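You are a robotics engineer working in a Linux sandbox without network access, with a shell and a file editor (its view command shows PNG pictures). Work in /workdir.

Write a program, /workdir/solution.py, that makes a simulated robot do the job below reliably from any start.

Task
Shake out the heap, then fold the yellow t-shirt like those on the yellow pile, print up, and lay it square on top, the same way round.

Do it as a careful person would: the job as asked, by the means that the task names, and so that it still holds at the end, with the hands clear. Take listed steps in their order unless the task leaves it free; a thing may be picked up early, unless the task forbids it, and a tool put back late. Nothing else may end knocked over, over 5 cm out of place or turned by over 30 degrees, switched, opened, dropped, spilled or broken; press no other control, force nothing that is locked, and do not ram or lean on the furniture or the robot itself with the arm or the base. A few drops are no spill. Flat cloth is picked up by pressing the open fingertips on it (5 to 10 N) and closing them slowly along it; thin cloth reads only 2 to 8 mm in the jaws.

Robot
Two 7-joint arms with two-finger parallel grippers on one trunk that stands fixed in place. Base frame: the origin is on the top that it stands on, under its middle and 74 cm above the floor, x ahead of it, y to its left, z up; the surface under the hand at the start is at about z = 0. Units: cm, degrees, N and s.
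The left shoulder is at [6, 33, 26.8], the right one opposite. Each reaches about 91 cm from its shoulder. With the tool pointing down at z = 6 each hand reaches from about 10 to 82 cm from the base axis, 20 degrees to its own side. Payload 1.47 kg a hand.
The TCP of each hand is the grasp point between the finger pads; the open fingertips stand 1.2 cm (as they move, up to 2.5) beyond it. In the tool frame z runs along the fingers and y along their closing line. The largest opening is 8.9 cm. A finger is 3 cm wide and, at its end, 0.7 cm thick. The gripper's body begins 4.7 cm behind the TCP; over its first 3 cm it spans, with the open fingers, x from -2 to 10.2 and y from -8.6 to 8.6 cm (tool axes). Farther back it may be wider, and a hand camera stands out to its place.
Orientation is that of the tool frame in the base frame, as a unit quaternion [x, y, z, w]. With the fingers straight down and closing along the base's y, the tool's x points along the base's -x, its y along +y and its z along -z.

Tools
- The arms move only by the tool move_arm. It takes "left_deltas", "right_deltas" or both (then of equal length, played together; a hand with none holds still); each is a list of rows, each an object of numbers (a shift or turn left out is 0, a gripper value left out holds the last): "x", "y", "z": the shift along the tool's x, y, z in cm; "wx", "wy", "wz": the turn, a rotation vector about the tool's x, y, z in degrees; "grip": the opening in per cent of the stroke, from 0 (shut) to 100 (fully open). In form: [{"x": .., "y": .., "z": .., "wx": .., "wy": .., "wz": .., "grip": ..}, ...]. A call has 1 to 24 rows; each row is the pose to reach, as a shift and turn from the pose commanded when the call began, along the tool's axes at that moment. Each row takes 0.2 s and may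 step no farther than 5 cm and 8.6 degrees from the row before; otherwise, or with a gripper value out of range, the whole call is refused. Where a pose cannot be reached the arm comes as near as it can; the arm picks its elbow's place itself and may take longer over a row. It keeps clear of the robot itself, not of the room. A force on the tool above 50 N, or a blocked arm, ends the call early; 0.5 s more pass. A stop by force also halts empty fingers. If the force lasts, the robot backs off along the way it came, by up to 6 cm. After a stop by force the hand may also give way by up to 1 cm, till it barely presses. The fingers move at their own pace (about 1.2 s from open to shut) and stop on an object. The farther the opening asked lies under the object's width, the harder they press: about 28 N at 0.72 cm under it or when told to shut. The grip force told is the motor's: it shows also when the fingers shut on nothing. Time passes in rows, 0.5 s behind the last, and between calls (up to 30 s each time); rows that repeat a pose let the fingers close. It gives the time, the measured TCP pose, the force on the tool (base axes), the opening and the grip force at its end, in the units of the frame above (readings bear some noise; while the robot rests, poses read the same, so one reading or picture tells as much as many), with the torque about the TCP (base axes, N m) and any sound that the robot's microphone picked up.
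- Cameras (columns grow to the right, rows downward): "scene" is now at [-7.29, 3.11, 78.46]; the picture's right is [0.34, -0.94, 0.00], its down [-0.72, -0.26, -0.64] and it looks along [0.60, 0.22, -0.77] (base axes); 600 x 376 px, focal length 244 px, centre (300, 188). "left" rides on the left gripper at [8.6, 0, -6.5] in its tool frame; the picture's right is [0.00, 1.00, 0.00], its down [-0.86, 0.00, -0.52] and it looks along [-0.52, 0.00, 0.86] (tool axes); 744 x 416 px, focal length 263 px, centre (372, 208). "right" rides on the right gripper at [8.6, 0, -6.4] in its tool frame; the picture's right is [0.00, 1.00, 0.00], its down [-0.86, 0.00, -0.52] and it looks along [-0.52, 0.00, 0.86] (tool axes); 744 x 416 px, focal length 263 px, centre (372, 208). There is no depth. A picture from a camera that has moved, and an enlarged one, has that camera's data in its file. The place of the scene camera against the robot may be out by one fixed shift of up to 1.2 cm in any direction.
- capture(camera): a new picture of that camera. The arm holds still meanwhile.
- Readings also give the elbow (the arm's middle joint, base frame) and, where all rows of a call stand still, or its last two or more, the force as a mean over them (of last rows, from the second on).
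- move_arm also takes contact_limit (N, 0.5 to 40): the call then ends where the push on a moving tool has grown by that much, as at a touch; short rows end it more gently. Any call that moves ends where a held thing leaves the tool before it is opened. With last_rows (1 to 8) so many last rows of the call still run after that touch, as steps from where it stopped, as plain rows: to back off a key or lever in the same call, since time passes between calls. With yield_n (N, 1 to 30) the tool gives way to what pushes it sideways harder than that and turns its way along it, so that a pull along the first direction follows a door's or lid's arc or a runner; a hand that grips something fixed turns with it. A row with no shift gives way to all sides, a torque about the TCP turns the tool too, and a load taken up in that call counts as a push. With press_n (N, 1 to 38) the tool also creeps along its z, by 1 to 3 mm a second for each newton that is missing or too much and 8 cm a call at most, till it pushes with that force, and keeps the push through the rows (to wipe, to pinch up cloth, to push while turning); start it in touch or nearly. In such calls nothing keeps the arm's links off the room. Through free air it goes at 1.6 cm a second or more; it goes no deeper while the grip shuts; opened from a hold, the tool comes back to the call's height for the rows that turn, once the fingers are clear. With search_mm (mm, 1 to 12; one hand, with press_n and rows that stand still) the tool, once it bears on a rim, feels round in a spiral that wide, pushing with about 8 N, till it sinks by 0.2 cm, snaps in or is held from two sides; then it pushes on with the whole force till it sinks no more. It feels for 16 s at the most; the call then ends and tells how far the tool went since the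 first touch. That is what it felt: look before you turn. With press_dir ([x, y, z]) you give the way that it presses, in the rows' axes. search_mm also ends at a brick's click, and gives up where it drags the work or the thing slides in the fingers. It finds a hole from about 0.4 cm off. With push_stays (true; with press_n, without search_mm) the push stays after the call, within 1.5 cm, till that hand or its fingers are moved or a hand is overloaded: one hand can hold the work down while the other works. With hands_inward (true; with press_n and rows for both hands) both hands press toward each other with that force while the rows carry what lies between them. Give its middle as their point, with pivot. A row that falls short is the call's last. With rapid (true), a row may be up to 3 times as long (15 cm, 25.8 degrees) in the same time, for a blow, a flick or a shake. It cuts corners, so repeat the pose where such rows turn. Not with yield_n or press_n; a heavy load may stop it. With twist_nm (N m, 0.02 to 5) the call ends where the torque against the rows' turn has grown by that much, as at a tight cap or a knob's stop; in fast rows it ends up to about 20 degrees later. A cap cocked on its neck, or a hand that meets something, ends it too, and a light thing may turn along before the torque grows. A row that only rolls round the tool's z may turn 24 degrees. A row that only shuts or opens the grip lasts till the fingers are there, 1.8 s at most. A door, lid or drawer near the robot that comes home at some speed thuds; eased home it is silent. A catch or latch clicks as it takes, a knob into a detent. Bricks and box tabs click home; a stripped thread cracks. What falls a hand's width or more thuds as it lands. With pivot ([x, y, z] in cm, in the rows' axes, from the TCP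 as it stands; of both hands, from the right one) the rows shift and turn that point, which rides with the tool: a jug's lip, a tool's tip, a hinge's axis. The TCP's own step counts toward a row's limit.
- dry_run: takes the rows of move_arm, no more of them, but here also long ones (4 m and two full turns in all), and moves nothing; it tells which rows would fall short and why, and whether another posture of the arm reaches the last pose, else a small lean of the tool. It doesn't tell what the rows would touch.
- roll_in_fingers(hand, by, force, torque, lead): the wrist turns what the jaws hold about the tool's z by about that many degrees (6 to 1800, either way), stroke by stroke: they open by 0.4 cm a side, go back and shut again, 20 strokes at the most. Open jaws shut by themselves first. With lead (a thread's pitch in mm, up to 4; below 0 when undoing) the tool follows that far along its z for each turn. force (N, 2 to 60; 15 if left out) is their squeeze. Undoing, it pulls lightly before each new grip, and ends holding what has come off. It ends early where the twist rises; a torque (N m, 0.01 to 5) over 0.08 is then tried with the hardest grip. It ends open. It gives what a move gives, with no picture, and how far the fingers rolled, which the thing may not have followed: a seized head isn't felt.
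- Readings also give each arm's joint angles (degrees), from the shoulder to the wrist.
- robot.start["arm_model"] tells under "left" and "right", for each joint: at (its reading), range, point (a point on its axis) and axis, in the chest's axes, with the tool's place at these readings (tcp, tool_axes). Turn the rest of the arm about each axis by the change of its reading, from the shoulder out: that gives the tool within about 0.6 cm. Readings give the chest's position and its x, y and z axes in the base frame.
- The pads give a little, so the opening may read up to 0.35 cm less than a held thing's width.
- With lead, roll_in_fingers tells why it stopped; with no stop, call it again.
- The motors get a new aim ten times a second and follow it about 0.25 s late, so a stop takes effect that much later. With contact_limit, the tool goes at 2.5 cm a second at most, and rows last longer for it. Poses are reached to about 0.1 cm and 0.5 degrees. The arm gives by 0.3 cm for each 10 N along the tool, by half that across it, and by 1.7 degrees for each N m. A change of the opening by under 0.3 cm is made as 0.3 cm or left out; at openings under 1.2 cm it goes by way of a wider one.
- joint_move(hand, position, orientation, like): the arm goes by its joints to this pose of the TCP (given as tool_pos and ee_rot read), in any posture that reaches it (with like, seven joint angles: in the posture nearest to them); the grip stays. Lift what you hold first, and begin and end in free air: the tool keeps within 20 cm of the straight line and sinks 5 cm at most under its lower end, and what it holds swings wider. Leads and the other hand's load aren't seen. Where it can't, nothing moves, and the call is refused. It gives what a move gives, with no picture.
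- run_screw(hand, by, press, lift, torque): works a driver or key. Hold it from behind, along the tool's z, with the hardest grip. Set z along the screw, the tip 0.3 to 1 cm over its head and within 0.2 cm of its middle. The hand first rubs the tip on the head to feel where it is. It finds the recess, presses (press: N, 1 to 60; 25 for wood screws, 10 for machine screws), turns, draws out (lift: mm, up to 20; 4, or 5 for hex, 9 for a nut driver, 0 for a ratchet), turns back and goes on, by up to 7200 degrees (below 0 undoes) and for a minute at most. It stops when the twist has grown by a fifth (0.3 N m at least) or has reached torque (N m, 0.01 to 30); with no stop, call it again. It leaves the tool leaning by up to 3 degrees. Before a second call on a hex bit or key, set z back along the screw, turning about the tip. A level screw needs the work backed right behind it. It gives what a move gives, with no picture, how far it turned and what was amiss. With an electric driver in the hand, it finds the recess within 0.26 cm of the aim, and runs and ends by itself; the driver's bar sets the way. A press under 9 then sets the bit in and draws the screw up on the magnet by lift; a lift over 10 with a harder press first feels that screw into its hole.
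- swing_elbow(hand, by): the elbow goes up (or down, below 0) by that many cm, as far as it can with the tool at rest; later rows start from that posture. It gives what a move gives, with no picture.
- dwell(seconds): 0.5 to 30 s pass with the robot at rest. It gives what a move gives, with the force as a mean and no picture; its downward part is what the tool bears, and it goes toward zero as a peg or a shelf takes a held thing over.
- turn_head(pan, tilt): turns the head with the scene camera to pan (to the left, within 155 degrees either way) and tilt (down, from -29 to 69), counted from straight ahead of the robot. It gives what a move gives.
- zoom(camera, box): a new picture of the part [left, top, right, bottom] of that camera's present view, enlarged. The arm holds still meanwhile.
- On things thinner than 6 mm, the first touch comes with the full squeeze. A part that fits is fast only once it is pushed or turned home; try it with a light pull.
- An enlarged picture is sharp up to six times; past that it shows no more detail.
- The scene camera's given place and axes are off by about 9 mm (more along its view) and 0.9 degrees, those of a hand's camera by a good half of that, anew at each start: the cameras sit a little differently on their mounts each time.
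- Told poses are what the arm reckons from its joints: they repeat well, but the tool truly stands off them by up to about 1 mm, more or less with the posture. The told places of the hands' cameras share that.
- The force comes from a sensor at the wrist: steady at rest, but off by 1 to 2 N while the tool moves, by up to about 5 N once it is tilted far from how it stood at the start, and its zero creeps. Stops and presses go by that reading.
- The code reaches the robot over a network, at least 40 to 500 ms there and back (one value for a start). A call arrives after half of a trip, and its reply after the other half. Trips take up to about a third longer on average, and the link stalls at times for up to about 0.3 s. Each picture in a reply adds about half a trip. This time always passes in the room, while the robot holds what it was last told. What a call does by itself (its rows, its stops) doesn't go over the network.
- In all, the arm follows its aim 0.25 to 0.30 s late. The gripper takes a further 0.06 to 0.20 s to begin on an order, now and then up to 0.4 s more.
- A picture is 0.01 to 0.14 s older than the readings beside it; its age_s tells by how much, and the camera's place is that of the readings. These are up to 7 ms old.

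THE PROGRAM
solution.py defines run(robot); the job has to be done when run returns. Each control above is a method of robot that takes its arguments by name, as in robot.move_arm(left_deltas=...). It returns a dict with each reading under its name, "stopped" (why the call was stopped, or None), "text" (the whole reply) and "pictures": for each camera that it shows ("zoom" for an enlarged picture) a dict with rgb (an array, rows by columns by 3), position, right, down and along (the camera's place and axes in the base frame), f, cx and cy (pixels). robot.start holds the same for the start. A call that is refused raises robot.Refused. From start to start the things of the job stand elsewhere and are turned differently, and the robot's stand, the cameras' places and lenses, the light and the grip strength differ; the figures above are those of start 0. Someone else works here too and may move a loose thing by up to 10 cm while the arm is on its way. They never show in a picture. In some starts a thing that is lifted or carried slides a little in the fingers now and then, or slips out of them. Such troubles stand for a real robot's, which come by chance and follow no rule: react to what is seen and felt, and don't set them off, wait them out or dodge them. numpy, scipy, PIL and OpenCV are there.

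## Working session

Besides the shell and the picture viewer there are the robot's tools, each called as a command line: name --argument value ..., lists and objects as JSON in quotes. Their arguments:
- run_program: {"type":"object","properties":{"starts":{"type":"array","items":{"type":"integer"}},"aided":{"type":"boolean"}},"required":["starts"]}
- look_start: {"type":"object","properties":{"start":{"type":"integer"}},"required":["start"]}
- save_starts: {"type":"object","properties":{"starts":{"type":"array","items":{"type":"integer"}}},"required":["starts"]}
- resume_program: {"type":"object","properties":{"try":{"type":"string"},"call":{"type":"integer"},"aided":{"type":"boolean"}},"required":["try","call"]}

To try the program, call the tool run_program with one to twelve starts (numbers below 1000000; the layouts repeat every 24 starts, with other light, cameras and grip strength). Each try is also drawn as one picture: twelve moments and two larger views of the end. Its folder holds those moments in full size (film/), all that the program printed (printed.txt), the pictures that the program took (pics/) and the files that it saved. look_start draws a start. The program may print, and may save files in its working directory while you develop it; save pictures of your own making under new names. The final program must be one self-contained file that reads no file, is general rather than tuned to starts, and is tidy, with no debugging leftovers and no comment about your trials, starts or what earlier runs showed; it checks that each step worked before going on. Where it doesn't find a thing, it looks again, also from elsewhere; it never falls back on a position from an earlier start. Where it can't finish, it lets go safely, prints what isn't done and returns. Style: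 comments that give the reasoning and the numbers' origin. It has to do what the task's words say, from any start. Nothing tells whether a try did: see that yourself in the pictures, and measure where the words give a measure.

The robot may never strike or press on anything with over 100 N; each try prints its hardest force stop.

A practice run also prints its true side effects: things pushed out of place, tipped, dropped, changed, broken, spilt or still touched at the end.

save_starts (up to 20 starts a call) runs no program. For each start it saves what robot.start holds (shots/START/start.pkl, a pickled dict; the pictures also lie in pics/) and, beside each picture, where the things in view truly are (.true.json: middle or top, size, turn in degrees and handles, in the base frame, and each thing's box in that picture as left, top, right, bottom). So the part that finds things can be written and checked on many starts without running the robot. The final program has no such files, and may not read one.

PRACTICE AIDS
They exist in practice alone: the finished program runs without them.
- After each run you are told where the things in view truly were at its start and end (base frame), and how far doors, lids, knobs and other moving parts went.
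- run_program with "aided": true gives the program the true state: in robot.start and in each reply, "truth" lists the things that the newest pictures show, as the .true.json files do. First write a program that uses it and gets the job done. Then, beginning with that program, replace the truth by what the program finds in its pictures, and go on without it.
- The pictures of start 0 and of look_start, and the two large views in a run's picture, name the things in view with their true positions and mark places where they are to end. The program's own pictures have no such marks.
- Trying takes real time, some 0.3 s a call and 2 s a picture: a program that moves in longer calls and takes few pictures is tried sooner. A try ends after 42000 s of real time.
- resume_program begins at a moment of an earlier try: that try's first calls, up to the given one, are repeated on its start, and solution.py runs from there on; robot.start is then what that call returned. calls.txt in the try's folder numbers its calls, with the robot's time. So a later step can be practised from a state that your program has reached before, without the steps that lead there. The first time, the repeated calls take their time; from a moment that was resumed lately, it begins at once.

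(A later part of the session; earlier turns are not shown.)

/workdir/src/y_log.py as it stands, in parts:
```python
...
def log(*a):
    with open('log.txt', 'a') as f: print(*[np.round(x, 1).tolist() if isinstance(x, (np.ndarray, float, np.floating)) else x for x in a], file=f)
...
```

View /workdir/work/a.png

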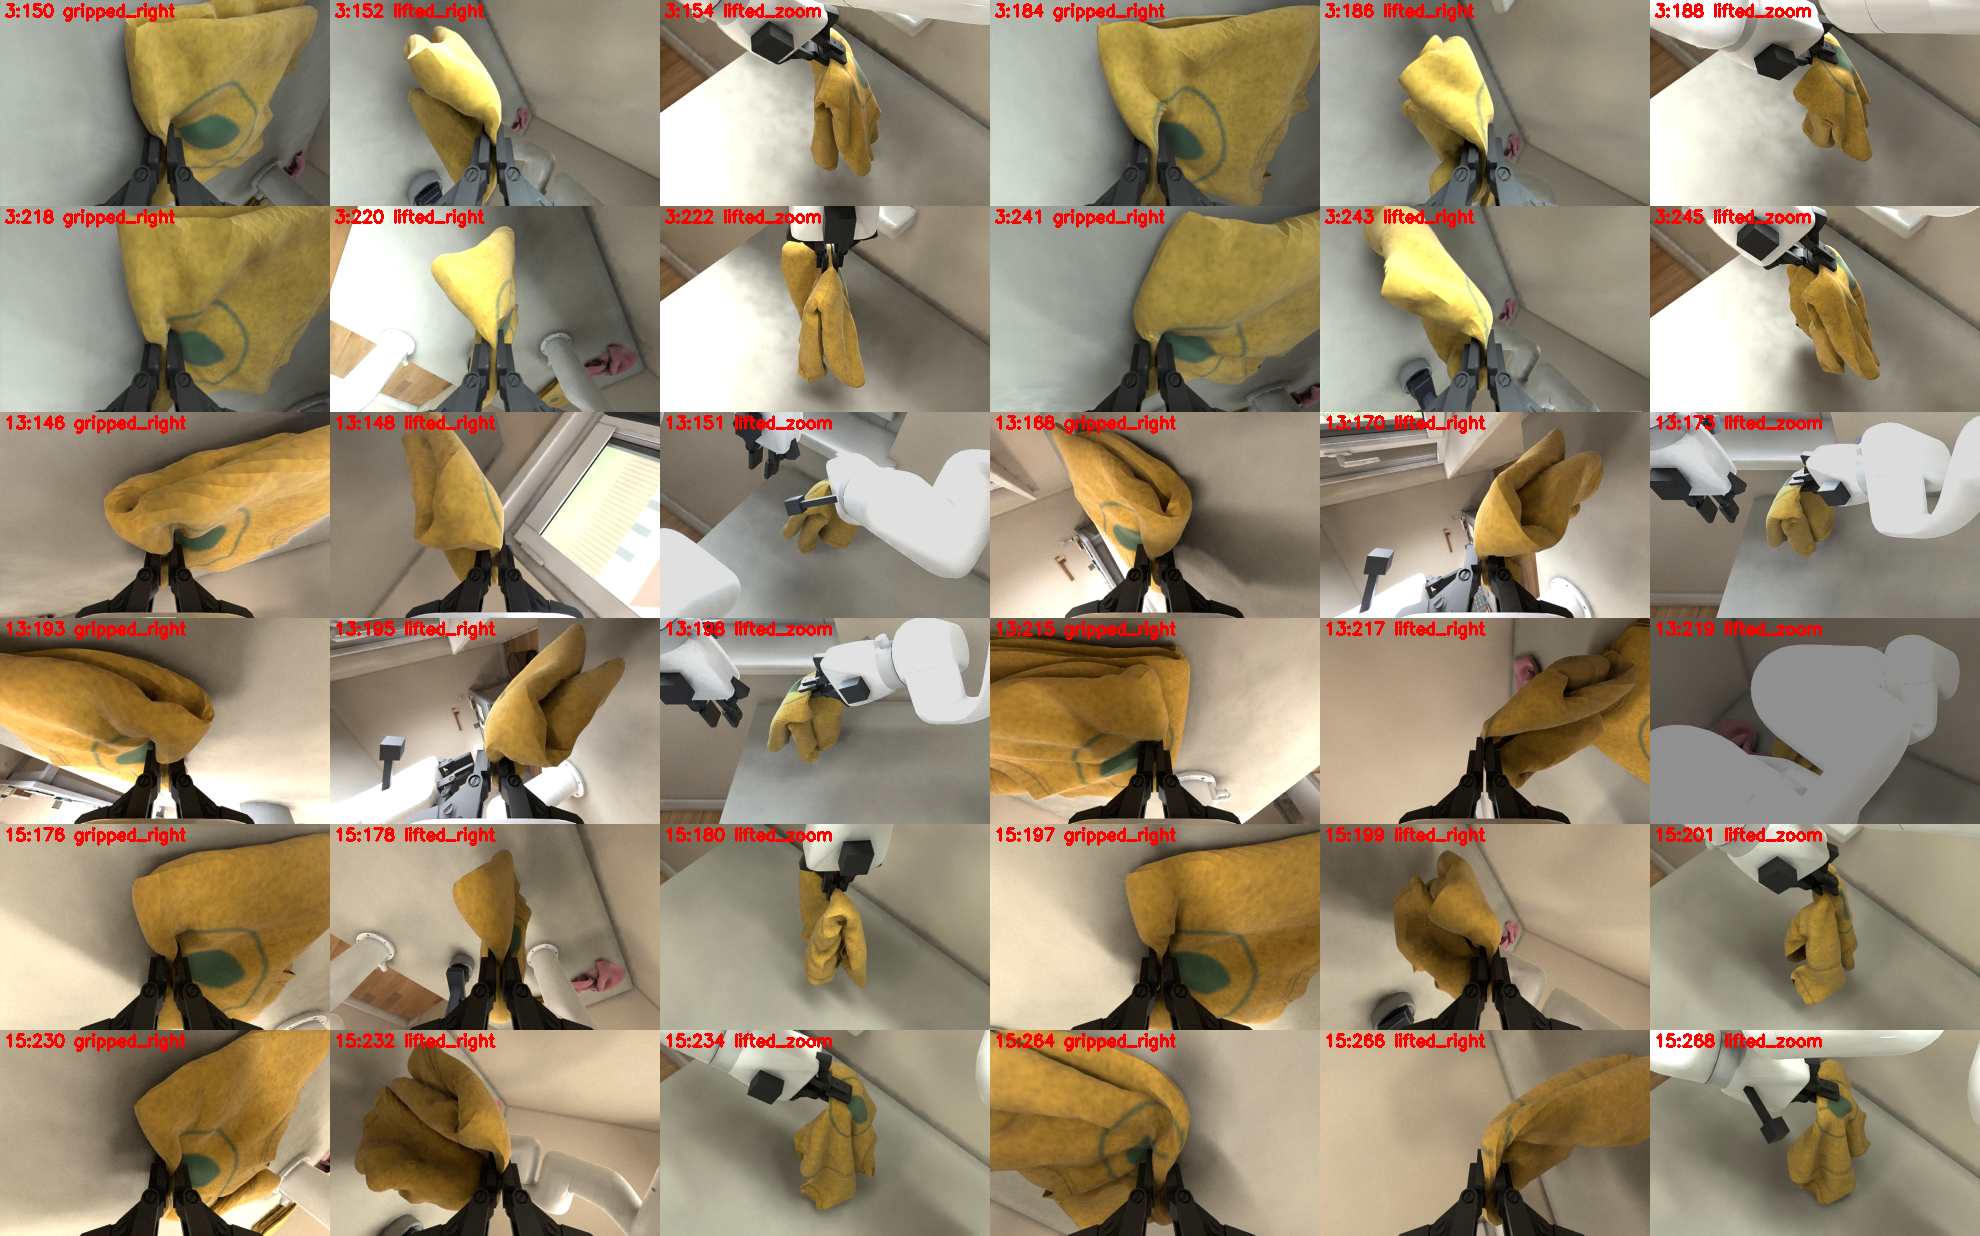

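```bash
cd /workdir; for s in 0 1 3 4 5 8 12 13 15 17 20 22; do echo == $s $(grep -E "^layout" runs/016_start$s/log.txt | cut -c1-32); grep -E "FACE" runs/016_start$s/log.txt | tail -3 | cut -c8-200; done; cat work/t44.py
```

```text
== 0 layout 0 ((8.6, 7.6), 3.0, 'P ei
 [23.2, -4.9] 21.4 mis 0.6000000238418579 open [1, -1] neck 42.9 gap 2.799999952316284 None True [-15.4, -15.9, -15.6, -16.3, -15.6] [16.3, 15.9, 16.0, 23.0, 10.6]
 [23.3, -4.7] 21.4 mis 0.4000000059604645 open [-1] neck 43.8 gap 1.7999999523162842 None True [-14.8, -15.1, -15.0, -15.8, -15.1] [8.4, 8.2, 8.0, 8.2, 8.2]
 [23.3, -4.0] 20.2 mis 0.30000001192092896 open [] neck 43.6 gap 1.899999976158142 None True [-8.6, -8.2, -8.1, -8.0, -7.8] [9.0, 9.0, 8.5, 7.9, 7.7]
== 1 layout 1 ((8.6, 7.6), 8.0, 'P ei
 [20.4, -7.2] 28.1 mis 0.30000001192092896 open [1, -1] neck 43.9 gap 0.30000001192092896 None True [-16.1, -15.8, -15.8, -18.7, -15.3] [15.8, 15.8, 15.9, 19.2, 16.1]
 [20.7, -7.3] 27.8 mis 0.30000001192092896 open [-1] neck 43.7 gap 0.6000000238418579 None True [-15.3, -15.3, -15.6, -19.1, -15.4] [9.4, 8.7, 8.1, 7.9, 7.7]
 [21.5, -7.5] 28.9 mis 0.20000000298023224 open [] neck 43.4 gap 0.699999988079071 None True [-9.0, -8.7, -8.1, -7.8, -7.9] [8.6, 8.3, 8.1, 7.9, 7.7]
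== 3 layout 3 ((9.2, 7.2), 4.6, 'T sl
 [31.5, 32.5] -85.9 mis 0.6000000238418579 open [1, -1] neck 43.6 gap 0.800000011920929 None True [-10.5, -15.8, -15.9, -18.5, -16.7] [15.2, 15.4, 15.5, 18.8, 14.7]
 [31.7, 32.5] -86.2 mis 0.4000000059604645 open [-1] neck 43.6 gap 0.5 None True [-10.5, -15.1, -15.3, -18.2, -15.4] [9.5, 8.6, 8.2, 7.8, 7.3]
 [32.4, 32.1] -85.1 mis 0.4000000059604645 open [] neck 43.5 gap 0.800000011920929 None True [-9.5, -9.2, -8.2, -7.9, -8.0] [9.3, 9.0, 8.5, 8.3, 8.2]
== 4 layout 4 ((8.0, 7.6), 3.0, 'P fl
 [42.7, 26.0] -102.0 mis 0.800000011920929 open [1, -1] neck 44.1 gap 0.800000011920929 None True [-11.7, -17.2, -16.8, -20.2, -19.1] [15.6, 15.4, 15.5, 20.6, 16.4]
 [42.0, 26.2] -102.4 mis 0.800000011920929 open [-1] neck 44.3 gap 1.600000023841858 None True [-12.6, -17.7, -17.4, -21.2, -20.1] [8.0, 7.8, 8.1, 7.9, 6.7]
 [42.0, 26.2] -100.1 mis 0.6000000238418579 open [] neck 44.2 gap 0.800000011920929 None True [-9.2, -8.6, -8.3, -8.1, -7.5] [8.5, 8.4, 8.6, 8.3, 8.1]
== 5 layout 5 ((8.3, 8.3), 4.6, 'P sc
 [59.7, 12.4] -164.2 mis 0.6000000238418579 open [1, -1] neck 44.5 gap 0.20000000298023224 None True [-16.8, -16.8, -16.5, -20.8, -17.2] [15.5, 15.4, 15.4, 16.9, 18.0]
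 [60.0, 12.2] -166.1 mis 0.4000000059604645 open [-1] neck 44.9 gap 0.5 None True [-15.5, -15.3, -15.4, -21.5, -16.7] [9.4, 8.8, 8.1, 8.3, 8.2]
 [59.8, 11.8] -166.5 mis 0.5 open [] neck 44.8 gap 0.8999999761581421 None True [-8.3, -8.2, -8.0, -8.0, -8.6] [9.4, 8.5, 7.5, 7.9, 8.3]
== 8 layout 8 ((8.6, 7.6), 3.0, 'T sm
 [13.4, 5.6] 13.1 mis 0.5 open [1, -1] neck 44.5 gap 0.0 None True [-15.8, -15.5, -14.4, -16.4, -16.1] [14.4, 15.5, 16.0, 18.1, 18.2]
 [13.9, 5.0] 14.6 mis 0.4000000059604645 open [-1] neck 44.6 gap 0.800000011920929 None True [-16.5, -16.3, -15.2, -16.5, -16.0] [8.4, 8.2, 8.1, 8.2, 8.0]
 [13.7, 5.0] 16.1 mis 0.699999988079071 open [] neck 45.5 gap 0.4000000059604645 None True [-8.7, -8.5, -8.0, -7.7, -7.8] [8.8, 8.8, 9.1, 9.9, 9.8]
== 12 layout 12 ((8.6, 7.6), 4.6, 'P s
 [14.2, 1.9] 12.4 mis 0.699999988079071 open [1, -1] neck 44.3 gap 0.30000001192092896 None True [-17.3, -17.2, -16.7, -20.3, -17.9] [15.2, 15.7, 16.1, 17.6, 18.3]
 [14.6, 1.8] 10.9 mis 0.5 open [-1] neck 44.4 gap 0.5 None True [-16.4, -16.6, -16.4, -21.2, -17.1] [10.0, 9.0, 8.0, 7.9, 7.6]
 [14.9, 1.7] 10.5 mis 0.30000001192092896 open [] neck 43.9 gap 1.0 None True [-8.5, -8.4, -8.0, -7.6, -7.9] [9.6, 8.2, 7.8, 7.3, 7.7]
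== 13 layout 13 ((8.0, 7.6), 8.0, 'T e
 [24.5, -13.0] 73.9 mis 0.4000000059604645 open [1, -1] neck 43.1 gap 1.2000000476837158 None True [-15.3, -15.6, -15.5, -17.9, -13.5] [16.3, 16.1, 16.1, 19.5, 17.1]
 [24.7, -13.1] 72.4 mis 0.20000000298023224 open [-1] neck 44.0 gap 0.800000011920929 None True [-15.0, -15.5, -15.5, -19.1, -14.2] [8.6, 8.0, 7.7, 7.8, 7.6]
 [24.5, -13.0] 72.0 mis 0.30000001192092896 open [] neck 43.6 gap 0.699999988079071 None True [-7.8, -8.0, -7.8, -7.6, -7.7] [8.1, 8.1, 8.0, 7.8, 7.8]
== 15 layout 15 ((8.0, 7.2), 3.0, 'T e
 [31.3, 25.9] -90.8 mis 0.6000000238418579 open [1, -1] neck 44.0 gap 0.800000011920929 None True [-16.0, -15.6, -15.0, -18.1, -16.7] [16.4, 17.0, 17.7, 21.3, 19.0]
 [31.2, 25.9] -91.1 mis 0.4000000059604645 open [-1] neck 44.3 gap 0.5 None True [-14.9, -14.6, -14.5, -18.0, -16.7] [7.7, 7.5, 7.4, 7.7, 7.3]
 [31.4, 25.1] -93.8 mis 0.6000000238418579 open [] neck 43.5 gap 0.30000001192092896 None True [-8.1, -8.0, -8.1, -8.4, -8.4] [8.3, 8.0, 7.6, 7.8, 8.3]
== 17 layout 17 ((9.2, 7.2), 3.0, 'P s
 [23.6, 18.2] -63.4 mis 0.5 open [1, -1] neck 43.5 gap 0.6000000238418579 None True [-14.7, -15.5, -15.4, -20.3, -16.4] [15.1, 16.6, 16.7, 18.7, 17.1]
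 [23.5, 17.8] -63.4 mis 0.30000001192092896 open [-1] neck 43.5 gap 0.6000000238418579 None True [-14.1, -15.4, -15.1, -20.4, -16.6] [8.7, 8.6, 8.2, 7.7, 7.3]
 [23.9, 17.6] -64.5 mis 0.6000000238418579 open [] neck 44.1 gap 0.8999999761581421 None True [-8.9, -8.7, -8.3, -8.5, -8.3] [9.0, 9.2, 8.9, 8.9, 8.3]
== 20 layout 20 ((8.6, 7.6), 3.0, 'T s
 [39.0, -26.8] 74.2 mis 0.699999988079071 open [1, -1] neck 44.5 gap 0.10000000149011612 None True [-16.8, -17.0, -16.7, -18.9, -18.2] [15.3, 15.6, 15.9, 19.9, 19.0]
 [39.5, -26.6] 75.4 mis 0.4000000059604645 open [-1] neck 44.8 gap 0.30000001192092896 None True [-16.0, -16.1, -15.8, -18.4, -17.5] [9.0, 8.4, 7.9, 7.8, 7.8]
 [39.6, -26.8] 76.1 mis 0.30000001192092896 open [] neck 44.6 gap 0.4000000059604645 None True [-8.6, -8.2, -8.1, -7.8, -8.2] [8.6, 8.4, 8.0, 8.1, 7.9]
== 22 layout 22 ((8.3, 8.3), 3.0, 'T f
 [28.9, 23.2] -61.5 mis 0.4000000059604645 open [1, -1] neck 42.9 gap 1.100000023841858 None True [-15.5, -15.4, -15.7, -19.1, -15.6] [15.7, 15.5, 15.4, 19.3, 15.6]
 [28.1, 23.2] -61.9 mis 0.30000001192092896 open [-1] neck 43.3 gap 1.399999976158142 None True [-15.6, -15.6, -16.1, -19.5, -15.6] [8.5, 8.4, 8.2, 8.4, 7.9]
 [28.4, 23.5] -61.9 mis 0.30000001192092896 open [] neck 43.4 gap 1.0 None True [-8.5, -8.1, -8.1, -8.4, -8.6] [8.4, 8.1, 8.3, 8.4, 8.3]
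"""top views of packets: args run regex starts"""
exec(open('/workdir/work/view.py').read())
r=int(sys.argv[1]); ims=[];L=[]; K=int(os.environ.get('K',10))
for s in sys.argv[3:]:
    for f in sorted(glob.glob(f'/workdir/runs/{r:03d}_start{s}/p*.pkl')):
        if re.search(sys.argv[2],os.path.basename(f)):
            p=load(f); t=p['truth'].get('yellow t-shirt'); piles=p['truth'].get('folded yellow t-shirt')
            if t:
                t=t[0]; c=np.array(t['centre'][:2]); n=np.array(t['neck'][:2]); fr=Frame(c,heading(n-c)); z=2.0
                if piles and norm(np.array(piles[0]['centre'][:2])-c)<10: fr=Frame(piles[0]['centre'][:2],piles[0]['yaw']+90); z=6
            else: continue
            g=at_height(fr.world(lattice(np.arange(17,-17,-1/K),np.arange(-16,16,1/K))[...,::-1]),z)
            im=np.dstack([sample(p,bgr(p)[...,k],g,0) for k in range(3)]); im=np.clip(im*215/max(np.percentile(im[...,2],97),1),0,255).astype(np.uint8)
            if z>3: cv2.rectangle(im,(int(K*(16-9.45)),int(K*(17-11.45))),(int(K*(16+9.45)),int(K*(17+11.45))),(255,0,0),1)
            ims.append(im); L.append(f'{s}:{p["call"]} '+os.path.basename(f)[5:-4][:14]+f' z{t["top_z"]}')
print(len(ims)); sheet(ims,'work/a.png',int(os.environ.get('N',6)),None,L)
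```

```bash
cd /workdir; cat work/view.py; ls runs/016_start15/*.pkl | xargs -n1 basename | head -60 | tr '\n' ' '; grep -E "^\[|>>|<<" runs/016_start15/log.txt | sed -n '1,400p' | grep -E ">> (survey|shake_out|by_|fold_side|fold_across|move_packet)|t=" | awk '/>>/{print $0, last} {if (match($0,/t=[0-9.]+ r=[0-9]+/)) last=substr($0,RSTART,RLENGTH)}' | head -20
```

```text
import glob,pickle,re,sys,os
import numpy as np, cv2
sys.path.insert(0,'/workdir/work'); from sheet import *
exec(''.join(open('/workdir/src/'+f).read() for f in ('a_geo.py','b_see.py','b_see2.py','c_arm.py')))
def load(f):
    p=pickle.load(open(f,'rb'))
    if 'jpg' in p: p['rgb']=np.ascontiguousarray(cv2.imdecode(np.frombuffer(p['jpg'],np.uint8),1)[...,::-1])
    p['file']=f; return p
def bgr(p,gain=None):
    im=np.ascontiguousarray(p['rgb'][...,::-1]); g=gain or min(2.0,135/np.median(im)); return cv2.convertScaleAbs(im,alpha=g)
def start_of(d): return int(re.search(r'start(\d+)',d).group(1))
def runs(r): return sorted(glob.glob(f'/workdir/runs/{r:03d}_*'),key=start_of)
def room_of(d):
    m=re.search(r'room (\S+) (\[.*?\]) (\[.*?\])',open(d+'/log.txt').read()); return Room(float(m.group(1)),eval(m.group(2)),eval(m.group(3)))
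def dot(im,p,P,col=(0,0,255),r=3,z=0.3):
    P=np.array(P,float); P=P if len(P)==3 else np.r_[P,z]
    cv2.circle(im,tuple(project(p,P).astype(int)),r,col,-1)
def truth_dots(im,p):
    t=p['truth'].get('yellow t-shirt')
    if t:
        for i,c in enumerate(t[0]['own_corners']): dot(im,p,c,(0,0,255) if i<2 else (255,0,0))
        dot(im,p,t[0]['neck'],(0,255,0))
def presses(d):
    """(call, hand, pose, width, force, pose before, force before)"""
    L=[l for l in open(d+'/log.txt') if re.match(r'\[\d+ t=',l)]; out=[]
    pat=r'([LR]) \d+ (\[[^\]]*\]) w (\S+) F (\[[^\]]*\])'
    for a,b in zip(L,L[1:]):
        if 'press_n' in b:
            pre={m[0]:m for m in re.findall(pat,a)}; dt=float(re.search(r't=(\S+)',b).group(1))-float(re.search(r't=(\S+)',a).group(1))
            for m in re.findall(pat,b):
                if m[0] in pre: out.append((int(b[1:b.index(' ')]),{'L':'left','R':'right'}[m[0]],np.array(eval(m[1])),float(m[2]),eval(m[3]),eval(pre[m[0]][1]),eval(pre[m[0]][3]),dt))
    return out
def plan_view(pa,sh=None,half=34,s=6,extra=()):
    cx,cy=pa.centre; im,_=topview(pa.picture,cx-half,cx+half,cy-half,cy+half,s,pa.z); im=cv2.convertScaleAbs(im,alpha=min(2.0,135/np.median(pa.picture['rgb'])))
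    px=lambda P: np.stack([(cy+half-P[...,1])*s,(cx+half-P[...,0])*s],-1).astype(np.int32)
    if sh is not None: cv2.polylines(im,[px(sh.placed(PATTERN.outline))],True,(255,0,0),1)
    t=pa.picture.get('truth',{}); t=t.get('yellow t-shirt') if isinstance(t,dict) else None
    if t:
        for i,c in enumerate(t[0]['own_corners']+[t[0]['neck']]): cv2.circle(im,tuple(px(np.array(c[:2]))),3,[(0,0,255),(0,0,255),(255,0,255),(255,0,255),(0,255,0)][i],-1)
    for P in extra: cv2.circle(im,tuple(px(np.array(P[:2]))),5,(255,255,255),2)
    return im
p001_survey_left.pkl p002_survey_right.pkl p003_survey_scene.pkl p004_survey_scene.pkl p005_survey_scene.pkl p006_survey-meas-look_right.pkl p007_-look_scene.pkl p008_-look_zoom.pkl p009_shake_out-look_right.pkl p010_shake_out-trai-take_right.pkl p011_shake_out-trai-look_scene.pkl p012_shake_out-trai-look_zoom.pkl p013_shake_out-trai-take_left.pkl p014_shake_out-trai-look_scene.pkl p015_shake_out-trai-look_zoom.pkl p016_shake_out-take_right.pkl p017_-look_scene.pkl p018_-look_zoom.pkl p019_shake_out-trai-take_left.pkl p020_shake_out-trai-look_scene.pkl p021_shake_out-trai-look_zoom.pkl p022_shake_out-take_right.pkl p023_-look_scene.pkl p024_-look_zoom.pkl p025_by_sleeves-take_left.pkl p026_by_sleeves-take_right.pkl p027_-look_scene.pkl p028_-look_zoom.pkl p029_by_hem-take_left.pkl p030_by_hem-take_right.pkl p031_-look_scene.pkl p032_-look_zoom.pkl p033_fold_side-fold-take_left.pkl p034_fold_side-fold-take_right.pkl p035_-look_scene.pkl p036_-look_zoom.pkl p037_fold_side-fold-take_left.pkl p038_fold_side-fold-take_right.pkl p039_-look_scene.pkl p040_-look_zoom.pkl p041_-meas-look_right.pkl p042_fold_across-fold-take_left.pkl p043_fold_across-fold-take_right.pkl p044_fold_across-meas-look_right.pkl p045_move_packet_right.pkl p046_gripped_right.pkl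 p047_lifted_right.pkl p048_lifted_scene.pkl p049_lifted_zoom.pkl p050_over_right.pkl p051_over_scene.pkl p052_over_zoom.pkl p053_after-meas-look_right.pkl p054_move_packet_right.pkl p055_gripped_right.pkl p056_lifted_right.pkl p057_lifted_scene.pkl p058_lifted_zoom.pkl p059_over_right.pkl p060_over_scene.pkl >> survey 
>> shake_out t=31.0 r=130
>> shake_out t=113.0 r=3209
>> by_sleeves t=173.2 r=5123
>> by_hem t=207.3 r=5979
>> fold_side t=248.9 r=6914
>> fold_side t=281.9 r=7471
>> fold_across t=308.8 r=8041
>> move_packet t=348.8 r=8858
>> move_packet t=382.6 r=9703
>> move_packet t=442.8 r=10913
>> move_packet t=502.2 r=12132xargs: basename: terminated by signal 13
```

```bash
cd /workdir; cat > work/t48.py <<'E'
import re,sys
r=int(sys.argv[1])
for s in sys.argv[3:]:
    cur=None; ws=[]
    for l in list(open(f'runs/{r:03d}_start{s}/log.txt'))+['>> end']:
        if re.match(r'>> (respread|fold_across|fold_side|by_|move_packet|shake_out|stack|end|direct|carry)',l):
            if cur and re.search(sys.argv[2],cur): print(s,cur,' '.join(ws))
            cur=l.strip()[3:30]; ws=[]
        elif cur and ' w ' in l:
            m=re.findall(r'([LR]) \d+ \[([^\]]*)\] w ([\d.]+) F \[([^\]]*)\]',l)
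            for h,p,w,f in m:
                if float(w)<2.2: ws.append(f"{h}{w}@{float(p.split(',')[2]):.0f}")
E
python3 work/t48.py 16 'side|hem' 0 1 3 4 5 8 12 13 | cut -c1-120; ls runs | grep 015 | tr '\n' ' '; cat src/z15.py | sed -n 1,72p; sed -n 1,200p runs/016_start15/calls.txt | sed -n '158,170p' | cut -c1-250
```

```text
0 fold_side L0.4@3 R0.5@3 L0.4@17 R0.5@12 L0.4@4 R0.5@4
0 fold_side L0.4@3 R0.4@3 L0.4@16 R0.4@12 L0.4@4 R0.4@4
1 by_hem L0.2@3 R0.2@3 L0.2@56 R0.2@56 L0.2@57 R0.2@57 L0.2@57 R0.2@57 L0.2@47 R0.2@47 L0.2@3 R0.2@3
1 fold_side L0.4@3 R0.5@3 L0.4@17 R0.5@12 L0.4@4 R0.5@4
1 fold_side L0.5@3 R0.4@3 L0.4@17 R0.4@12 L0.5@4 R0.4@3
3 by_hem L0.6@3 R0.5@3 L0.3@56 R0.2@56 L0.3@57 R0.2@57 L0.3@57 R0.2@57 L0.3@57 R0.2@57 L0.3@47 R0.2@47 L0.3@4 R0.2@3
3 fold_side L0.4@3 R0.4@3 L0.4@12 R0.4@17 L0.4@4 R0.4@4
3 fold_side L0.3@3 R0.4@3 L0.3@12 R0.4@17 L0.3@3 R0.4@4
4 by_hem L0.2@3 R0.2@3 L0.2@56 R0.2@56 L0.2@57 R0.2@57 L0.2@57 R0.2@57 L0.2@47 R0.2@47 L0.2@3 R0.2@3
4 by_hem L0.2@3 R0.2@3 L0.2@56 R0.2@56 L0.2@57 R0.2@57 L0.2@57 R0.2@57 L0.2@47 R0.2@47 L0.2@4 R0.2@3
4 fold_side L0.5@3 R0.4@3 L0.5@12 R0.4@17 L0.5@3 R0.4@4
4 fold_side L0.4@3 R0.4@3 L0.4@12 R0.4@17 L0.4@4 R0.4@4
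5 by_hem L0.2@3 R0.2@3 L0.2@56 R0.2@56 L0.2@57 R0.2@57 L0.2@57 R0.2@57 L0.2@47 R0.2@47 L0.2@3 R0.2@3
5 fold_side L0.5@3 R0.4@3 L0.4@12 R0.4@17 L0.4@4 R0.4@4
5 fold_side L0.5@3 R0.6@3 L0.4@17 R0.5@12 L0.4@4 R0.5@4
8 by_hem L0.2@3 R0.2@3 L0.2@56 R0.2@56 L0.2@57 R0.2@57 L0.2@57 R0.2@57 L0.2@57 R0.2@57 L0.2@47 R0.2@47 L0.2@3 R0.2@3
8 by_hem L0.2@3 R0.2@3 L0.2@56 R0.2@56 L0.2@57 R0.2@57 L0.2@57 R0.2@57 L0.2@47 R0.2@47 L0.2@3 R0.2@3
8 fold_side L0.5@3 R0.6@3 L0.4@17 R0.5@12 L0.4@4 R0.5@4
8 by_hem L0.2@3 R0.3@3 L0.2@56 R0.3@56 L0.2@57 R0.3@57 L0.2@57 R0.3@57 L0.2@57 R0.3@57 L0.2@47 R0.3@47 L0.2@4 R0.3@3
8 fold_side L0.4@3 R0.4@3 L0.4@17 R0.4@12 L0.4@4 R0.4@4
8 fold_side L0.4@3 R0.4@3 L0.4@17 R0.4@12 L0.4@4 R0.4@3
12 by_hem L0.2@3 R0.4@3 L0.2@56 R0.4@57 L0.2@57 R0.4@57 L0.2@47 R0.4@47 L0.2@3 R0.4@3
12 fold_side L0.4@3 R0.5@3 L0.4@17 R0.4@12 L0.4@4 R0.4@4
12 fold_side L0.6@3 R0.6@3 L0.5@17 R0.5@12 L0.5@3 R0.5@3
13 by_hem L0.2@3 R0.3@3 L0.2@56 R0.3@56 L0.2@57 R0.3@57 L0.2@57 R0.3@57 L0.2@47 R0.3@47 L0.2@3 R0.3@3
13 fold_side L0.5@3 R0.4@3 L0.4@17 R0.4@12 L0.4@4 R0.4@4
13 fold_side L0.4@3 R0.4@3 L0.4@17 R0.4@12 L0.4@4 R0.4@4
015_start0 015_start10 015_start11 015_start14 015_start16 015_start19 015_start2 015_start21 015_start23 015_start6 015_start7 015_start9 for n in ('survey', 'look', 'take', 'shake_out', 'trail', 'spread', 'fold_once', 'fold_side', 'fold_across', 'stack', 'recover', 'look_down', 'by_hem', 'by_sleeves', 'by_diagonal', 'fetch', 'set_down'): traced(Job, n)
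traced(Job, 'best_carry', lambda r: [r[LEFT][[0, -1]], r[RIGHT][[0, -1]]])
traced(Job, 'measure_packet', lambda p: [p.origin, float(p.angle), p.width, p.length, round(p.fill, 3), 'print', p.local(np.median(p.patch.printed(), 0))])
traced(Arms, 'joint_plan', lambda r: [float(r[0]), len(r[1])])
_foldable = Job.foldable
def foldable(self, s):
    r = _foldable(self, s)
    if s.misfit < 0.95 or r: log('   FACE', s.origin, float(s.angle), 'mis', round(s.misfit, 2), 'open', s.open_sides, 'neck', s.neck, 'gap', s.gaps.max(), s.flaw, r, *[np.array([s.patch.rim_from(s, vec(0, y), vec(k, 0))[0] for y in (3, 12, 21, 30, 38)]) for k in (-1, 1)])
    return r
Job.foldable = foldable
_further, _shake_out, _recover = Job.open_further, Job.shake_out, Job.recover
def open_further(self, *a):
    if self.arms.last['clock'] > 305: raise RuntimeError('too long')
    return _further(self, *a)
def shake_out(self, *a):
    if self.arms.last['clock'] > 235: raise RuntimeError('too long')
    return _shake_out(self, *a)
def recover(self):
    T.fails = getattr(T, 'fails', 0) + 1
    if T.fails > 4: raise RuntimeError('too many troubles')
    _recover(self)
Job.open_further, Job.shake_out, Job.recover = open_further, shake_out, recover
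def result(job, tag):
    T.tag = tag; near = job.look_down(RIGHT, job.pile.origin, 5.5, 38); job.peek(tag)
    t, p = shirt_truth(), max(T.truth['folded yellow t-shirt'], key=lambda t: t['centre'][2]); f = Frame(p['centre'][:2], p['yaw'] + 90)
    log('RESULT', tag, 'corners', f.local(np.array(t['corners'])), 'own', f.local(np.array(t['own_corners'])), 'neck', f.local(np.array(t['neck'])), 'top', t['top_z'], 'open', t['lies_open'], 'pile err', f.local(job.pile.origin), float(wrap(job.pile.angle - f.angle)))
    print(tag, 'top', t['top_z'])
    return near
def smooth(job, y, force, wide):
    arms, h, pile = job.arms, RIGHT, job.pile; T.tag = 'smooth'
    ways = ways_to_work(job.room, h, pile.world([(0, y, PILE_TOP + TIP + 1), (0, y, PILE_TOP + TIP + 1)]), pile.angle + 90, 15)
    best = np.argmax(merit(ways.rooms) - ways.costs); need(ways.rooms[best]); p = ways.paths[best, 0]
    arms.travel({h: raised(p, 8)}); arms.follow({h: [raised(p, 3), raised(p, 0.6)]}, 2.5, grips={h: 50})
    for _ in range(3):
        arms.call('move_arm', press_n=force, right_deltas=[{}] * 3)
        if arms.reading(h, 'force')[2] > force / 2: break
    arms.call('move_arm', press_n=force, right_deltas=[{'z': 0.015 * (wide - 50) * t * t, 'grip': 50 + (wide - 50) * t} for t in (0.25, 0.5, 0.75, 1.0, 1.0)])
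    job.peek('smoothing'); arms.let_go([h], wide)
VARIANTS = {  # layout: settings
    0:  dict(direct=True, bite_opening=45, overhang=2.0, sweep=1.5),
    2:  dict(direct=True, bite_opening=70, overhang=2.0, sweep=1.5),
    7:  dict(direct=True, bite_opening=100, overhang=2.0, sweep=1.5, roll=30),
    6:  dict(direct=True, bite_opening=45, overhang=5.0, sweep=0.0, roll=30),
    9:  dict(direct=True, bite_opening=70, overhang=0.0, sweep=2.2, lay_step=4.5),
    14: dict(direct=True, bite_opening=100, overhang=5.0, sweep=1.5),
    11: dict(bite_opening=45, overhang=2.0, sweep=1.5, half_stretch=0.0),
    16: dict(bite_opening=35, overhang=5.0, sweep=0.0, half_stretch=0.0),
    19: dict(bite_opening=65, overhang=5.0, sweep=1.5),
    10: dict(bite_opening=45, overhang=2.0, sweep=2.2, roll=30),
    21: dict(bite_opening=35, overhang=2.0, sweep=1.5, lay_step=4.5),
    23: dict(bite_opening=65, overhang=5.0, sweep=0.0, roll=30, half_stretch=0.0),
}
def run(robot):
    s = layout_of(robot)
    for k, v in VARIANTS.get(s, {}).items(): setattr(Style, k, v)
    log('layout', s, VARIANTS.get(s)); T.job = job = Job(robot)
    _survey = job.survey
    def survey():
        _survey(); log('room', job.room.angle, job.room.low, job.room.high); log('pile truth', T.truth.get('folded yellow t-shirt'))
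        log('places', [(round(float(w), 1), int(f.angle), f.world((0, 21)).round().tolist()) for w, f in job.flat_places])
    job.survey = survey
    try:
        job.work(); log('DONE', job.done); result(job, 'end')
        if job.arms.last['clock'] < 385:
            smooth(job, 7.0, (3, 5)[s % 2], (80, 95)[s % 3 > 0]); result(job, 'end2')
        if job.arms.last['clock'] < 330:
            job.arms.park(); job.fetch(job.look()); T.tag = 'fetched'; job.look()
    except Exception as e:
        log(traceback.format_exc()); print('failed:', repr(e)[:100])
        try: T.tag = 'fail'; job.scene(0, 58)
        except Exception: pass
    print(*job.done); log('NEEDS', sorted(T.needs)[:6])
158 326.8 s move_arm
159 328.2 s move_arm
160 329.6 s move_arm
161 331.8 s move_arm
162 334.3 s move_arm
163 337.4 s move_arm
164 339.8 s move_arm
165 342.6 s joint_move
166 344.6 s joint_move
167 347.3 s joint_move
168 348.8 s move_arm
169 349.2 s capture
170 351.8 s move_arm
```

```bash
cd /workdir; ls work/cl; wc -l work/cl/*.py; cat work/cl/cloth.py 2>/dev/null | head -150
```

```text
a1.py
a2.py
a3.py
a4.py
a5.py
b2.0.png
b2.8.png
cl.py
h0.pkl
h1.pkl
h2.pkl
h3.pkl
h4.pkl
h5.pkl
h6.pkl
h7.pkl
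p0.pkl
p1.pkl
p2.pkl
p3.pkl
p4.pkl
p5.pkl
p6.pkl
p7.pkl
    5 work/cl/a1.py
   12 work/cl/a2.py
   32 work/cl/a3.py
   16 work/cl/a4.py
    3 work/cl/a5.py
  109 work/cl/cl.py
  177 total
```

```bash
cd /workdir; python3 work/t48.py 15 'across|stack' 0 2 7 6 9 14 11 16 19 10 21 23 | cut -c1-160; python3 work/t44.py 15 '(end-look_right|across-meas-look_right)' 0 2 7 6 9 14 11 16 19 10 21 23; cat work/cl/cl.py
```

```text
0 fold_across 
0 stack R0.4@3 R0.4@31 R0.4@32 R0.4@8 R0.8@8 R0.7@36 R0.6@36 R0.6@9
2 fold_across 
2 stack R0.7@3 R0.7@30 R0.6@30 R0.7@8
7 fold_across 
7 stack R0.4@3 R0.4@28 R0.4@29 R0.4@8 R0.9@8 R0.9@36 R0.8@36 R0.8@9
9 fold_across 
9 stack R0.6@3 R0.4@30 R0.4@55 R0.4@32 R0.4@33 R0.4@30 R0.4@8 R0.9@8 R0.9@36 R0.8@50 R0.8@50 R0.8@36 R0.8@9
14 fold_across 
14 stack R0.6@3 R0.6@28 R0.5@44 R0.5@44 R0.5@29 R0.5@8 R1.0@8 R0.9@36 R0.9@50 R0.9@36 R0.9@9
11 fold_across L0.5@3 R0.5@3 L0.4@23 R0.5@23 L0.4@4 R0.5@4
11 stack R0.7@3 R0.6@29 R0.6@30 R0.6@8 R1.0@8 R0.9@36 R0.9@36 R0.9@9
19 fold_across L0.6@3 R0.4@3 L0.6@24 R0.4@23 L0.6@4 R0.4@4
19 stack R1.2@3 R0.6@28 R0.6@28 R0.6@8
21 fold_across L0.5@3 R0.4@3 L0.5@23 R0.4@23 L0.5@5 R0.4@4
21 stack R0.4@3 R0.3@30 R0.3@44 R0.3@43 R0.3@31 R0.3@8
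23 fold_across L0.5@3 R0.5@3 L0.4@23 R0.4@23 L0.4@4 R0.5@4
23 stack R0.6@3 R0.6@28 R0.6@42 R0.6@42 R0.6@28 R0.6@8
13
"""my own toy model of a folded shirt: mass-spring sheet with bending, self contact and friction"""
import os; os.environ['OMP_NUM_THREADS']=os.environ['OPENBLAS_NUM_THREADS']='1'
import numpy as np, cv2, pickle, time, sys
from scipy import sparse
from scipy.spatial import cKDTree
from scipy.spatial.transform import Rotation as Rot
G=981.; norm=lambda v: np.sqrt((v*v).sum(-1))
class Cloth:
    def __init__(s,c=2.3,wave=2500.,h=1.7,mu=0.6,mut=0.7,half=15.3,L=42.5,seed=0,shear=0.25):
        nx,ny=int(round(2*half/h))+1,int(round(L/h))+1; s.nx,s.ny=nx,ny
        u,v=np.meshgrid(np.linspace(-half,half,nx),np.linspace(0,L,ny),indexing='ij'); s.uv=np.c_[u.ravel(),v.ravel()]
        I=np.arange(nx*ny).reshape(nx,ny); T=[]
        for i in range(nx-1):
            for j in range(ny-1):
                a,b,c_,d=I[i,j],I[i+1,j],I[i+1,j+1],I[i,j+1]
                T+=[(a,b,c_),(a,c_,d)] if (i+j)%2 else [(a,b,d),(b,c_,d)]
        from scipy.spatial import Delaunay
        r=np.random.default_rng(seed); J=r.uniform(-0.22,0.22,(nx,ny,2))*h; J[:,1::2,0]+=0.22*h; J[:,0::2,0]-=0.22*h; J[[0,-1],:,0]=0; J[:,[0,-1],1]=0; J[:,1::2,0]-=0.22*h; J[1:-1,0::2,0]+=0.22*h; J[[0,-1],:,0]=0; s.uv=s.uv+0.15*J.reshape(-1,2)
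        s.T=T=np.array(T); n=s.n=nx*ny; E={}
        for t in T:
            for k in range(3): E.setdefault(tuple(sorted((t[k],t[(k+1)%3]))),[]).append(t[(k+2)%3])
        e=np.array(list(E)); s.L0=norm(s.uv[e[:,0]]-s.uv[e[:,1]])
        s.D=sparse.csr_matrix((np.tile([1.,-1.],len(e)),(np.repeat(np.arange(len(e)),2),e.ravel())),shape=(len(e),n)); s.Dt=s.D.T.tocsr()
        s.k=np.where(s.L0>1.22*h,shear,1.0)*wave**2/h**2
        rows=[];cot=lambda a,b: a@b/abs(a[0]*b[1]-a[1]*b[0]); R=[];C=[];V=[]
        for (a,b),o in E.items():
            if len(o)<2: continue
            x0,x1,x2,x3=s.uv[[a,b,*o]]; c01,c02,c03,c04=cot(x1-x0,x2-x0),cot(x1-x0,x3-x0),cot(x0-x1,x2-x1),cot(x0-x1,x3-x1)
            R+=[len(rows)]*4; C+=[a,b,*o]; V+=[c03+c04,c01+c02,-c01-c03,-c02-c04]; rows.append(0)
        K=sparse.csr_matrix((V,(R,C)),shape=(len(rows),n)); Q=(K.T@K).tocsr()
        z=0.5*s.uv[:,1]**2; Q*= c**3*G*(2*half*L/h**2)/(z@Q@z); s.Q=Q
        H=s.H=np.array([(a,b,*o) for (a,b),o in E.items() if len(o)==2]); m=len(H)
        s.S=sparse.csr_matrix((np.ones(4*m),(H.T.ravel(),np.arange(4*m))),shape=(n,4*m))
        p=s.uv[H]; el=norm(p[:,1]-p[:,0]); ar=lambda a,b: abs(a[:,0]*b[:,1]-a[:,1]*b[:,0]); s.kb=el**2/(ar(p[:,1]-p[:,0],p[:,2]-p[:,0])+ar(p[:,1]-p[:,0],p[:,3]-p[:,0])); x=np.c_[s.uv,0.0005*s.uv[:,1]**2]; s.th0=np.zeros(m); s.bend(x)
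        s.kb*=c**3*G*(2*half*L/h**2)*1e-6/(s.kb*s.th0**2).sum(); s.th0*=0; s.fresh=True
        s.dt=0.4*h/wave; s.mu,s.mut=mu,mut; s.v=np.zeros((n,3)); s.th=0.45; s.held=np.zeros(0,int); s.box=None; s.t=0
    def bend(s,x):
        cr=lambda a,b: np.array([a[1]*b[2]-a[2]*b[1],a[2]*b[0]-a[0]*b[2],a[0]*b[1]-a[1]*b[0]]); dot=lambda a,b: a[0]*b[0]+a[1]*b[1]+a[2]*b[2]
        p=x.T[:,s.H.T]; e=p[:,1]-p[:,0]; a=p[:,2]-p[:,0]; b=p[:,3]-p[:,0]; n1=cr(e,a); n2=cr(b,e); l2=dot(e,e); l=np.sqrt(l2)
        th=np.arctan2(dot(n1,b)*l,dot(n1,n2)); d=(th-s.th0+np.pi)%(2*np.pi)-np.pi; th=s.th0=s.th0+d
        f=-s.kb*(th+0.6*d*(not getattr(s,'fresh',True)))*l; s.fresh=False; f2=n1*(f/dot(n1,n1)); f3=n2*(f/dot(n2,n2)); f1=-f2*(dot(a,e)/l2)-f3*(dot(b,e)/l2)
        return s.S@np.concatenate([-f1-f2-f3,f1,f2,f3],1).T
    def fold(s,crease=8.6,y0=19.6):
        def bend(a,z,a0,zc,R):  # the part beyond a0 goes under, round (a0,zc)
            t=np.clip((a-a0)/R,0,np.pi); r=z-zc
            return np.where(a<a0,a,a0+r*np.sin(t)-np.maximum(a-a0-np.pi*R,0)),zc+r*np.cos(t)
        u,v=s.uv.T; x,z=bend(abs(u),0*u,crease-0.5,-0.5,0.5); y,z=bend(-v,z,-y0-1.9,-1.7,1.2)
        s.x=np.c_[x*np.sign(u),-y-y0,z-z.min()+0.2]+np.random.default_rng(0).normal(size=(s.n,3))*0.01; s.y0=y0
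    def pairs(s):
        x=s.x; P=x[s.T]; cen=P.mean(1); m=cKDTree(x).sparse_distance_matrix(cKDTree(cen),1.45,output_type='ndarray'); i,t=m['i'],m['j']
        ok=norm(s.uv[i]-s.uvc[t])>2.3; i,t=i[ok],t[ok]
        a=P[:,0];e1=P[:,1]-a;e2=P[:,2]-a;N=np.cross(e1,e2);A=(N*N).sum(1)[:,None];g1=np.cross(e2,N)/A;g2=np.cross(N,e1)/A
        d=x[i]-a[t]; b1=(d*g1[t]).sum(1); b2=(d*g2[t]).sum(1); w=np.c_[1-b1-b2,b1,b2]; N=(N/np.sqrt(A))[t]; dist=(d*N).sum(1)
        ok=(w.min(1)>-0.08)&(abs(dist)<s.th+0.25); i,t,w,N,dist=i[ok],t[ok],w[ok],N[ok],dist[ok]; k=len(i)
        s.W=sparse.csr_matrix((np.c_[np.ones(k),-w].ravel(),np.c_[i,s.T[t]].ravel(),np.arange(k+1)*4),shape=(k,s.n)); s.Wt=s.W.T.tocsr(); s.N=N*np.sign(dist)[:,None]
    def run(s,secs,target=None,damp=2.0):
        s.uvc=s.uv[s.T].mean(1); dt=s.dt; n=int(secs/dt/24)+1; one=np.ones(3); kc=2.0e5; cdt=2*dt
        for b in range(n):
            s.pairs(); x,v=s.x,s.v
            if target is not None: vh=(target((b+1)/n)-x[s.held])/(24*dt)
            for k in range(24):
                xv=x+v*(0.12*dt)
                d=s.D@xv; l=np.sqrt((d*d)@one)
                a=-(s.Dt@(d*(s.k*(1-s.L0/l))[:,None]))
                if k%2==0:
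                    r=s.W@x; u=s.W@v; un=(u*s.N)@one; pen=s.th-(r*s.N)@one; fn=np.maximum(kc*0.15*pen-40*un,0)*(pen>0); ut=u-un[:,None]*s.N; sp=np.sqrt((ut*ut)@one)+1e-9
                    ac=s.Wt@(s.N*fn[:,None]-ut*np.minimum(s.mu*fn/sp,0.08/cdt)[:,None])
                    pen=0.15-x[:,2]; N=np.zeros_like(x); N[:,2]=1
                    if s.box is not None:
                        q=abs(x[:,:2]-s.box[0])-(s.box[1]-1.0); q=np.c_[np.maximum(q,0)*np.sign(x[:,:2]-s.box[0]),np.maximum(x[:,2]-3.1,0)]; dq=np.sqrt((q*q)@one)+1e-9; pb=1.3-dq
                        use=pb>pen; pen=np.where(use,pb,pen); N[use]=(q/dq[:,None])[use]
                    un=(v*N)@one; fn=np.maximum(kc*pen-150*un,0)*(pen>0); ut=v-un[:,None]*N; sp=np.sqrt((ut*ut)@one)+1e-9
                    ac+=N*fn[:,None]-ut*np.minimum(s.mut*fn/sp,0.6/cdt)[:,None]; ac[:,2]-=G; ac+=s.bend(x); ac-=damp*v
                v+=dt*(a+ac)
                if target is not None: v[s.held]=vh
                x+=dt*v
        s.t+=secs
    def grip(s,bite=3.0,x0=0.0,flip=False):
        """fold edge at -y; the bitten part is turned upright between the jaws. Tool frame: origin at the fingertips, z up the fingers."""
        u,v=s.uv.T; near=(abs(s.x[:,0]-x0)<1.75)&(abs(v-s.y0)<bite+0.4); s.held=np.flatnonzero(near)
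        d=(v-s.y0)[s.held]; inner=abs(u[s.held])>8.6; side=np.sign(d)*np.minimum(abs(d),1)*(-1 if flip else 1)
        s.loc=np.c_[s.x[s.held,0]-x0,side*np.where(inner,0.18,0.53),bite-abs(d)-0.35*inner*(abs(d)<1)]
        top=s.held[np.argmax(np.where(inner,-9,d*(-1 if flip else 1)))]; s.pose=np.r_[x0,s.x[top,1],0.9,0,0,0]; a=s.x[s.held].copy()
        def tg(t):
            p=s.pose.copy(); p[3]=90*(1-t); p[3]*=-1
            return a*max(1-2*t,0)+(1-max(1-2*t,0))*s.place(p)
        s.run(1.0,tg)
    def release(s,secs=1.0): s.held=s.held[:0]; s.run(secs,damp=5)
    def measure(s):
        u,v=s.uv.T; out=[]
        for sel in (v>37,v<5): out.append(np.ptp(s.x[sel,0]))
        return out+[s.x[:,2].max()-(4.1 if s.box is not None else 0)]
    def place(s,p): return Rot.from_euler('yxz',[p[4],-p[3],p[5]],degrees=True).apply(s.loc)+p[:3]
    def move(s,path,speed=14.,hold=0.0):
        """poses: x y z pitch (fingers point to -y when positive... see place) roll yaw"""
        path=np.array([s.pose]+[np.r_[p,np.zeros(6-len(p))] for p in path]); d=np.diff(path,axis=0); c=np.r_[0,np.cumsum(np.maximum(norm(d[:,:3]),norm(d[:,3:])/4)+1e-6)]
        T=c[-1]/speed+0.25; ease=lambda t: np.mean(np.clip((t*T-np.linspace(0,0.25,6))/(T-0.25),0,1))
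        s.run(T,lambda t: s.place(np.array([np.interp(ease(t)*c[-1],c,q) for q in path.T]))); s.pose=path[-1]
        if hold: s.run(hold,lambda t: s.place(s.pose),damp=6)
    def draw(s,view,size=230,K=7.0,centre=None):
        R={'top':Rot.identity(),'front':Rot.from_euler('zx',[180,-80],degrees=True),'below':Rot.from_euler('y',180,degrees=True),'side':Rot.from_euler('zx',[-90,-85],degrees=True),'obl':Rot.from_euler('zx',[-140,-55],degrees=True)}[view]
        p=R.apply(s.x-(s.x.max(0)+s.x.min(0))/2 if centre is None else s.x-centre); P=p[s.T]; N=np.cross(P[:,1]-P[:,0],P[:,2]-P[:,0]); N/=norm(N)[:,None]; N*=np.sign(N[:,2:]); sh=0.3+0.7*np.clip(N@(0.55,0.35,0.76),0,1)
        im=np.full((size,size,3),235,np.uint8); uvc=s.uv[s.T].mean(1); f=lambda q: np.round((size/2+K*q[...,:2]*(1,-1))*16).astype(np.int32)
        if s.box is not None and view=='top':
            c=(s.x.max(0)+s.x.min(0))/2 if centre is None else centre; cv2.polylines(im,[f(s.box[0]-c[:2]+s.box[1]*np.array([(1,1),(1,-1),(-1,-1),(-1,1)]))],True,(0,0,0),1,16,4)
        for t in np.argsort(P[:,:,2].mean(1)):
            col=np.array((200,120,60) if abs(uvc[t,0])>9.4 else (30,190,250) if uvc[t,1]>s.y0 else (90,200,120))
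            cv2.fillConvexPoly(im,f(P[t]),(col*sh[t]).tolist(),8,4)
        return im
```

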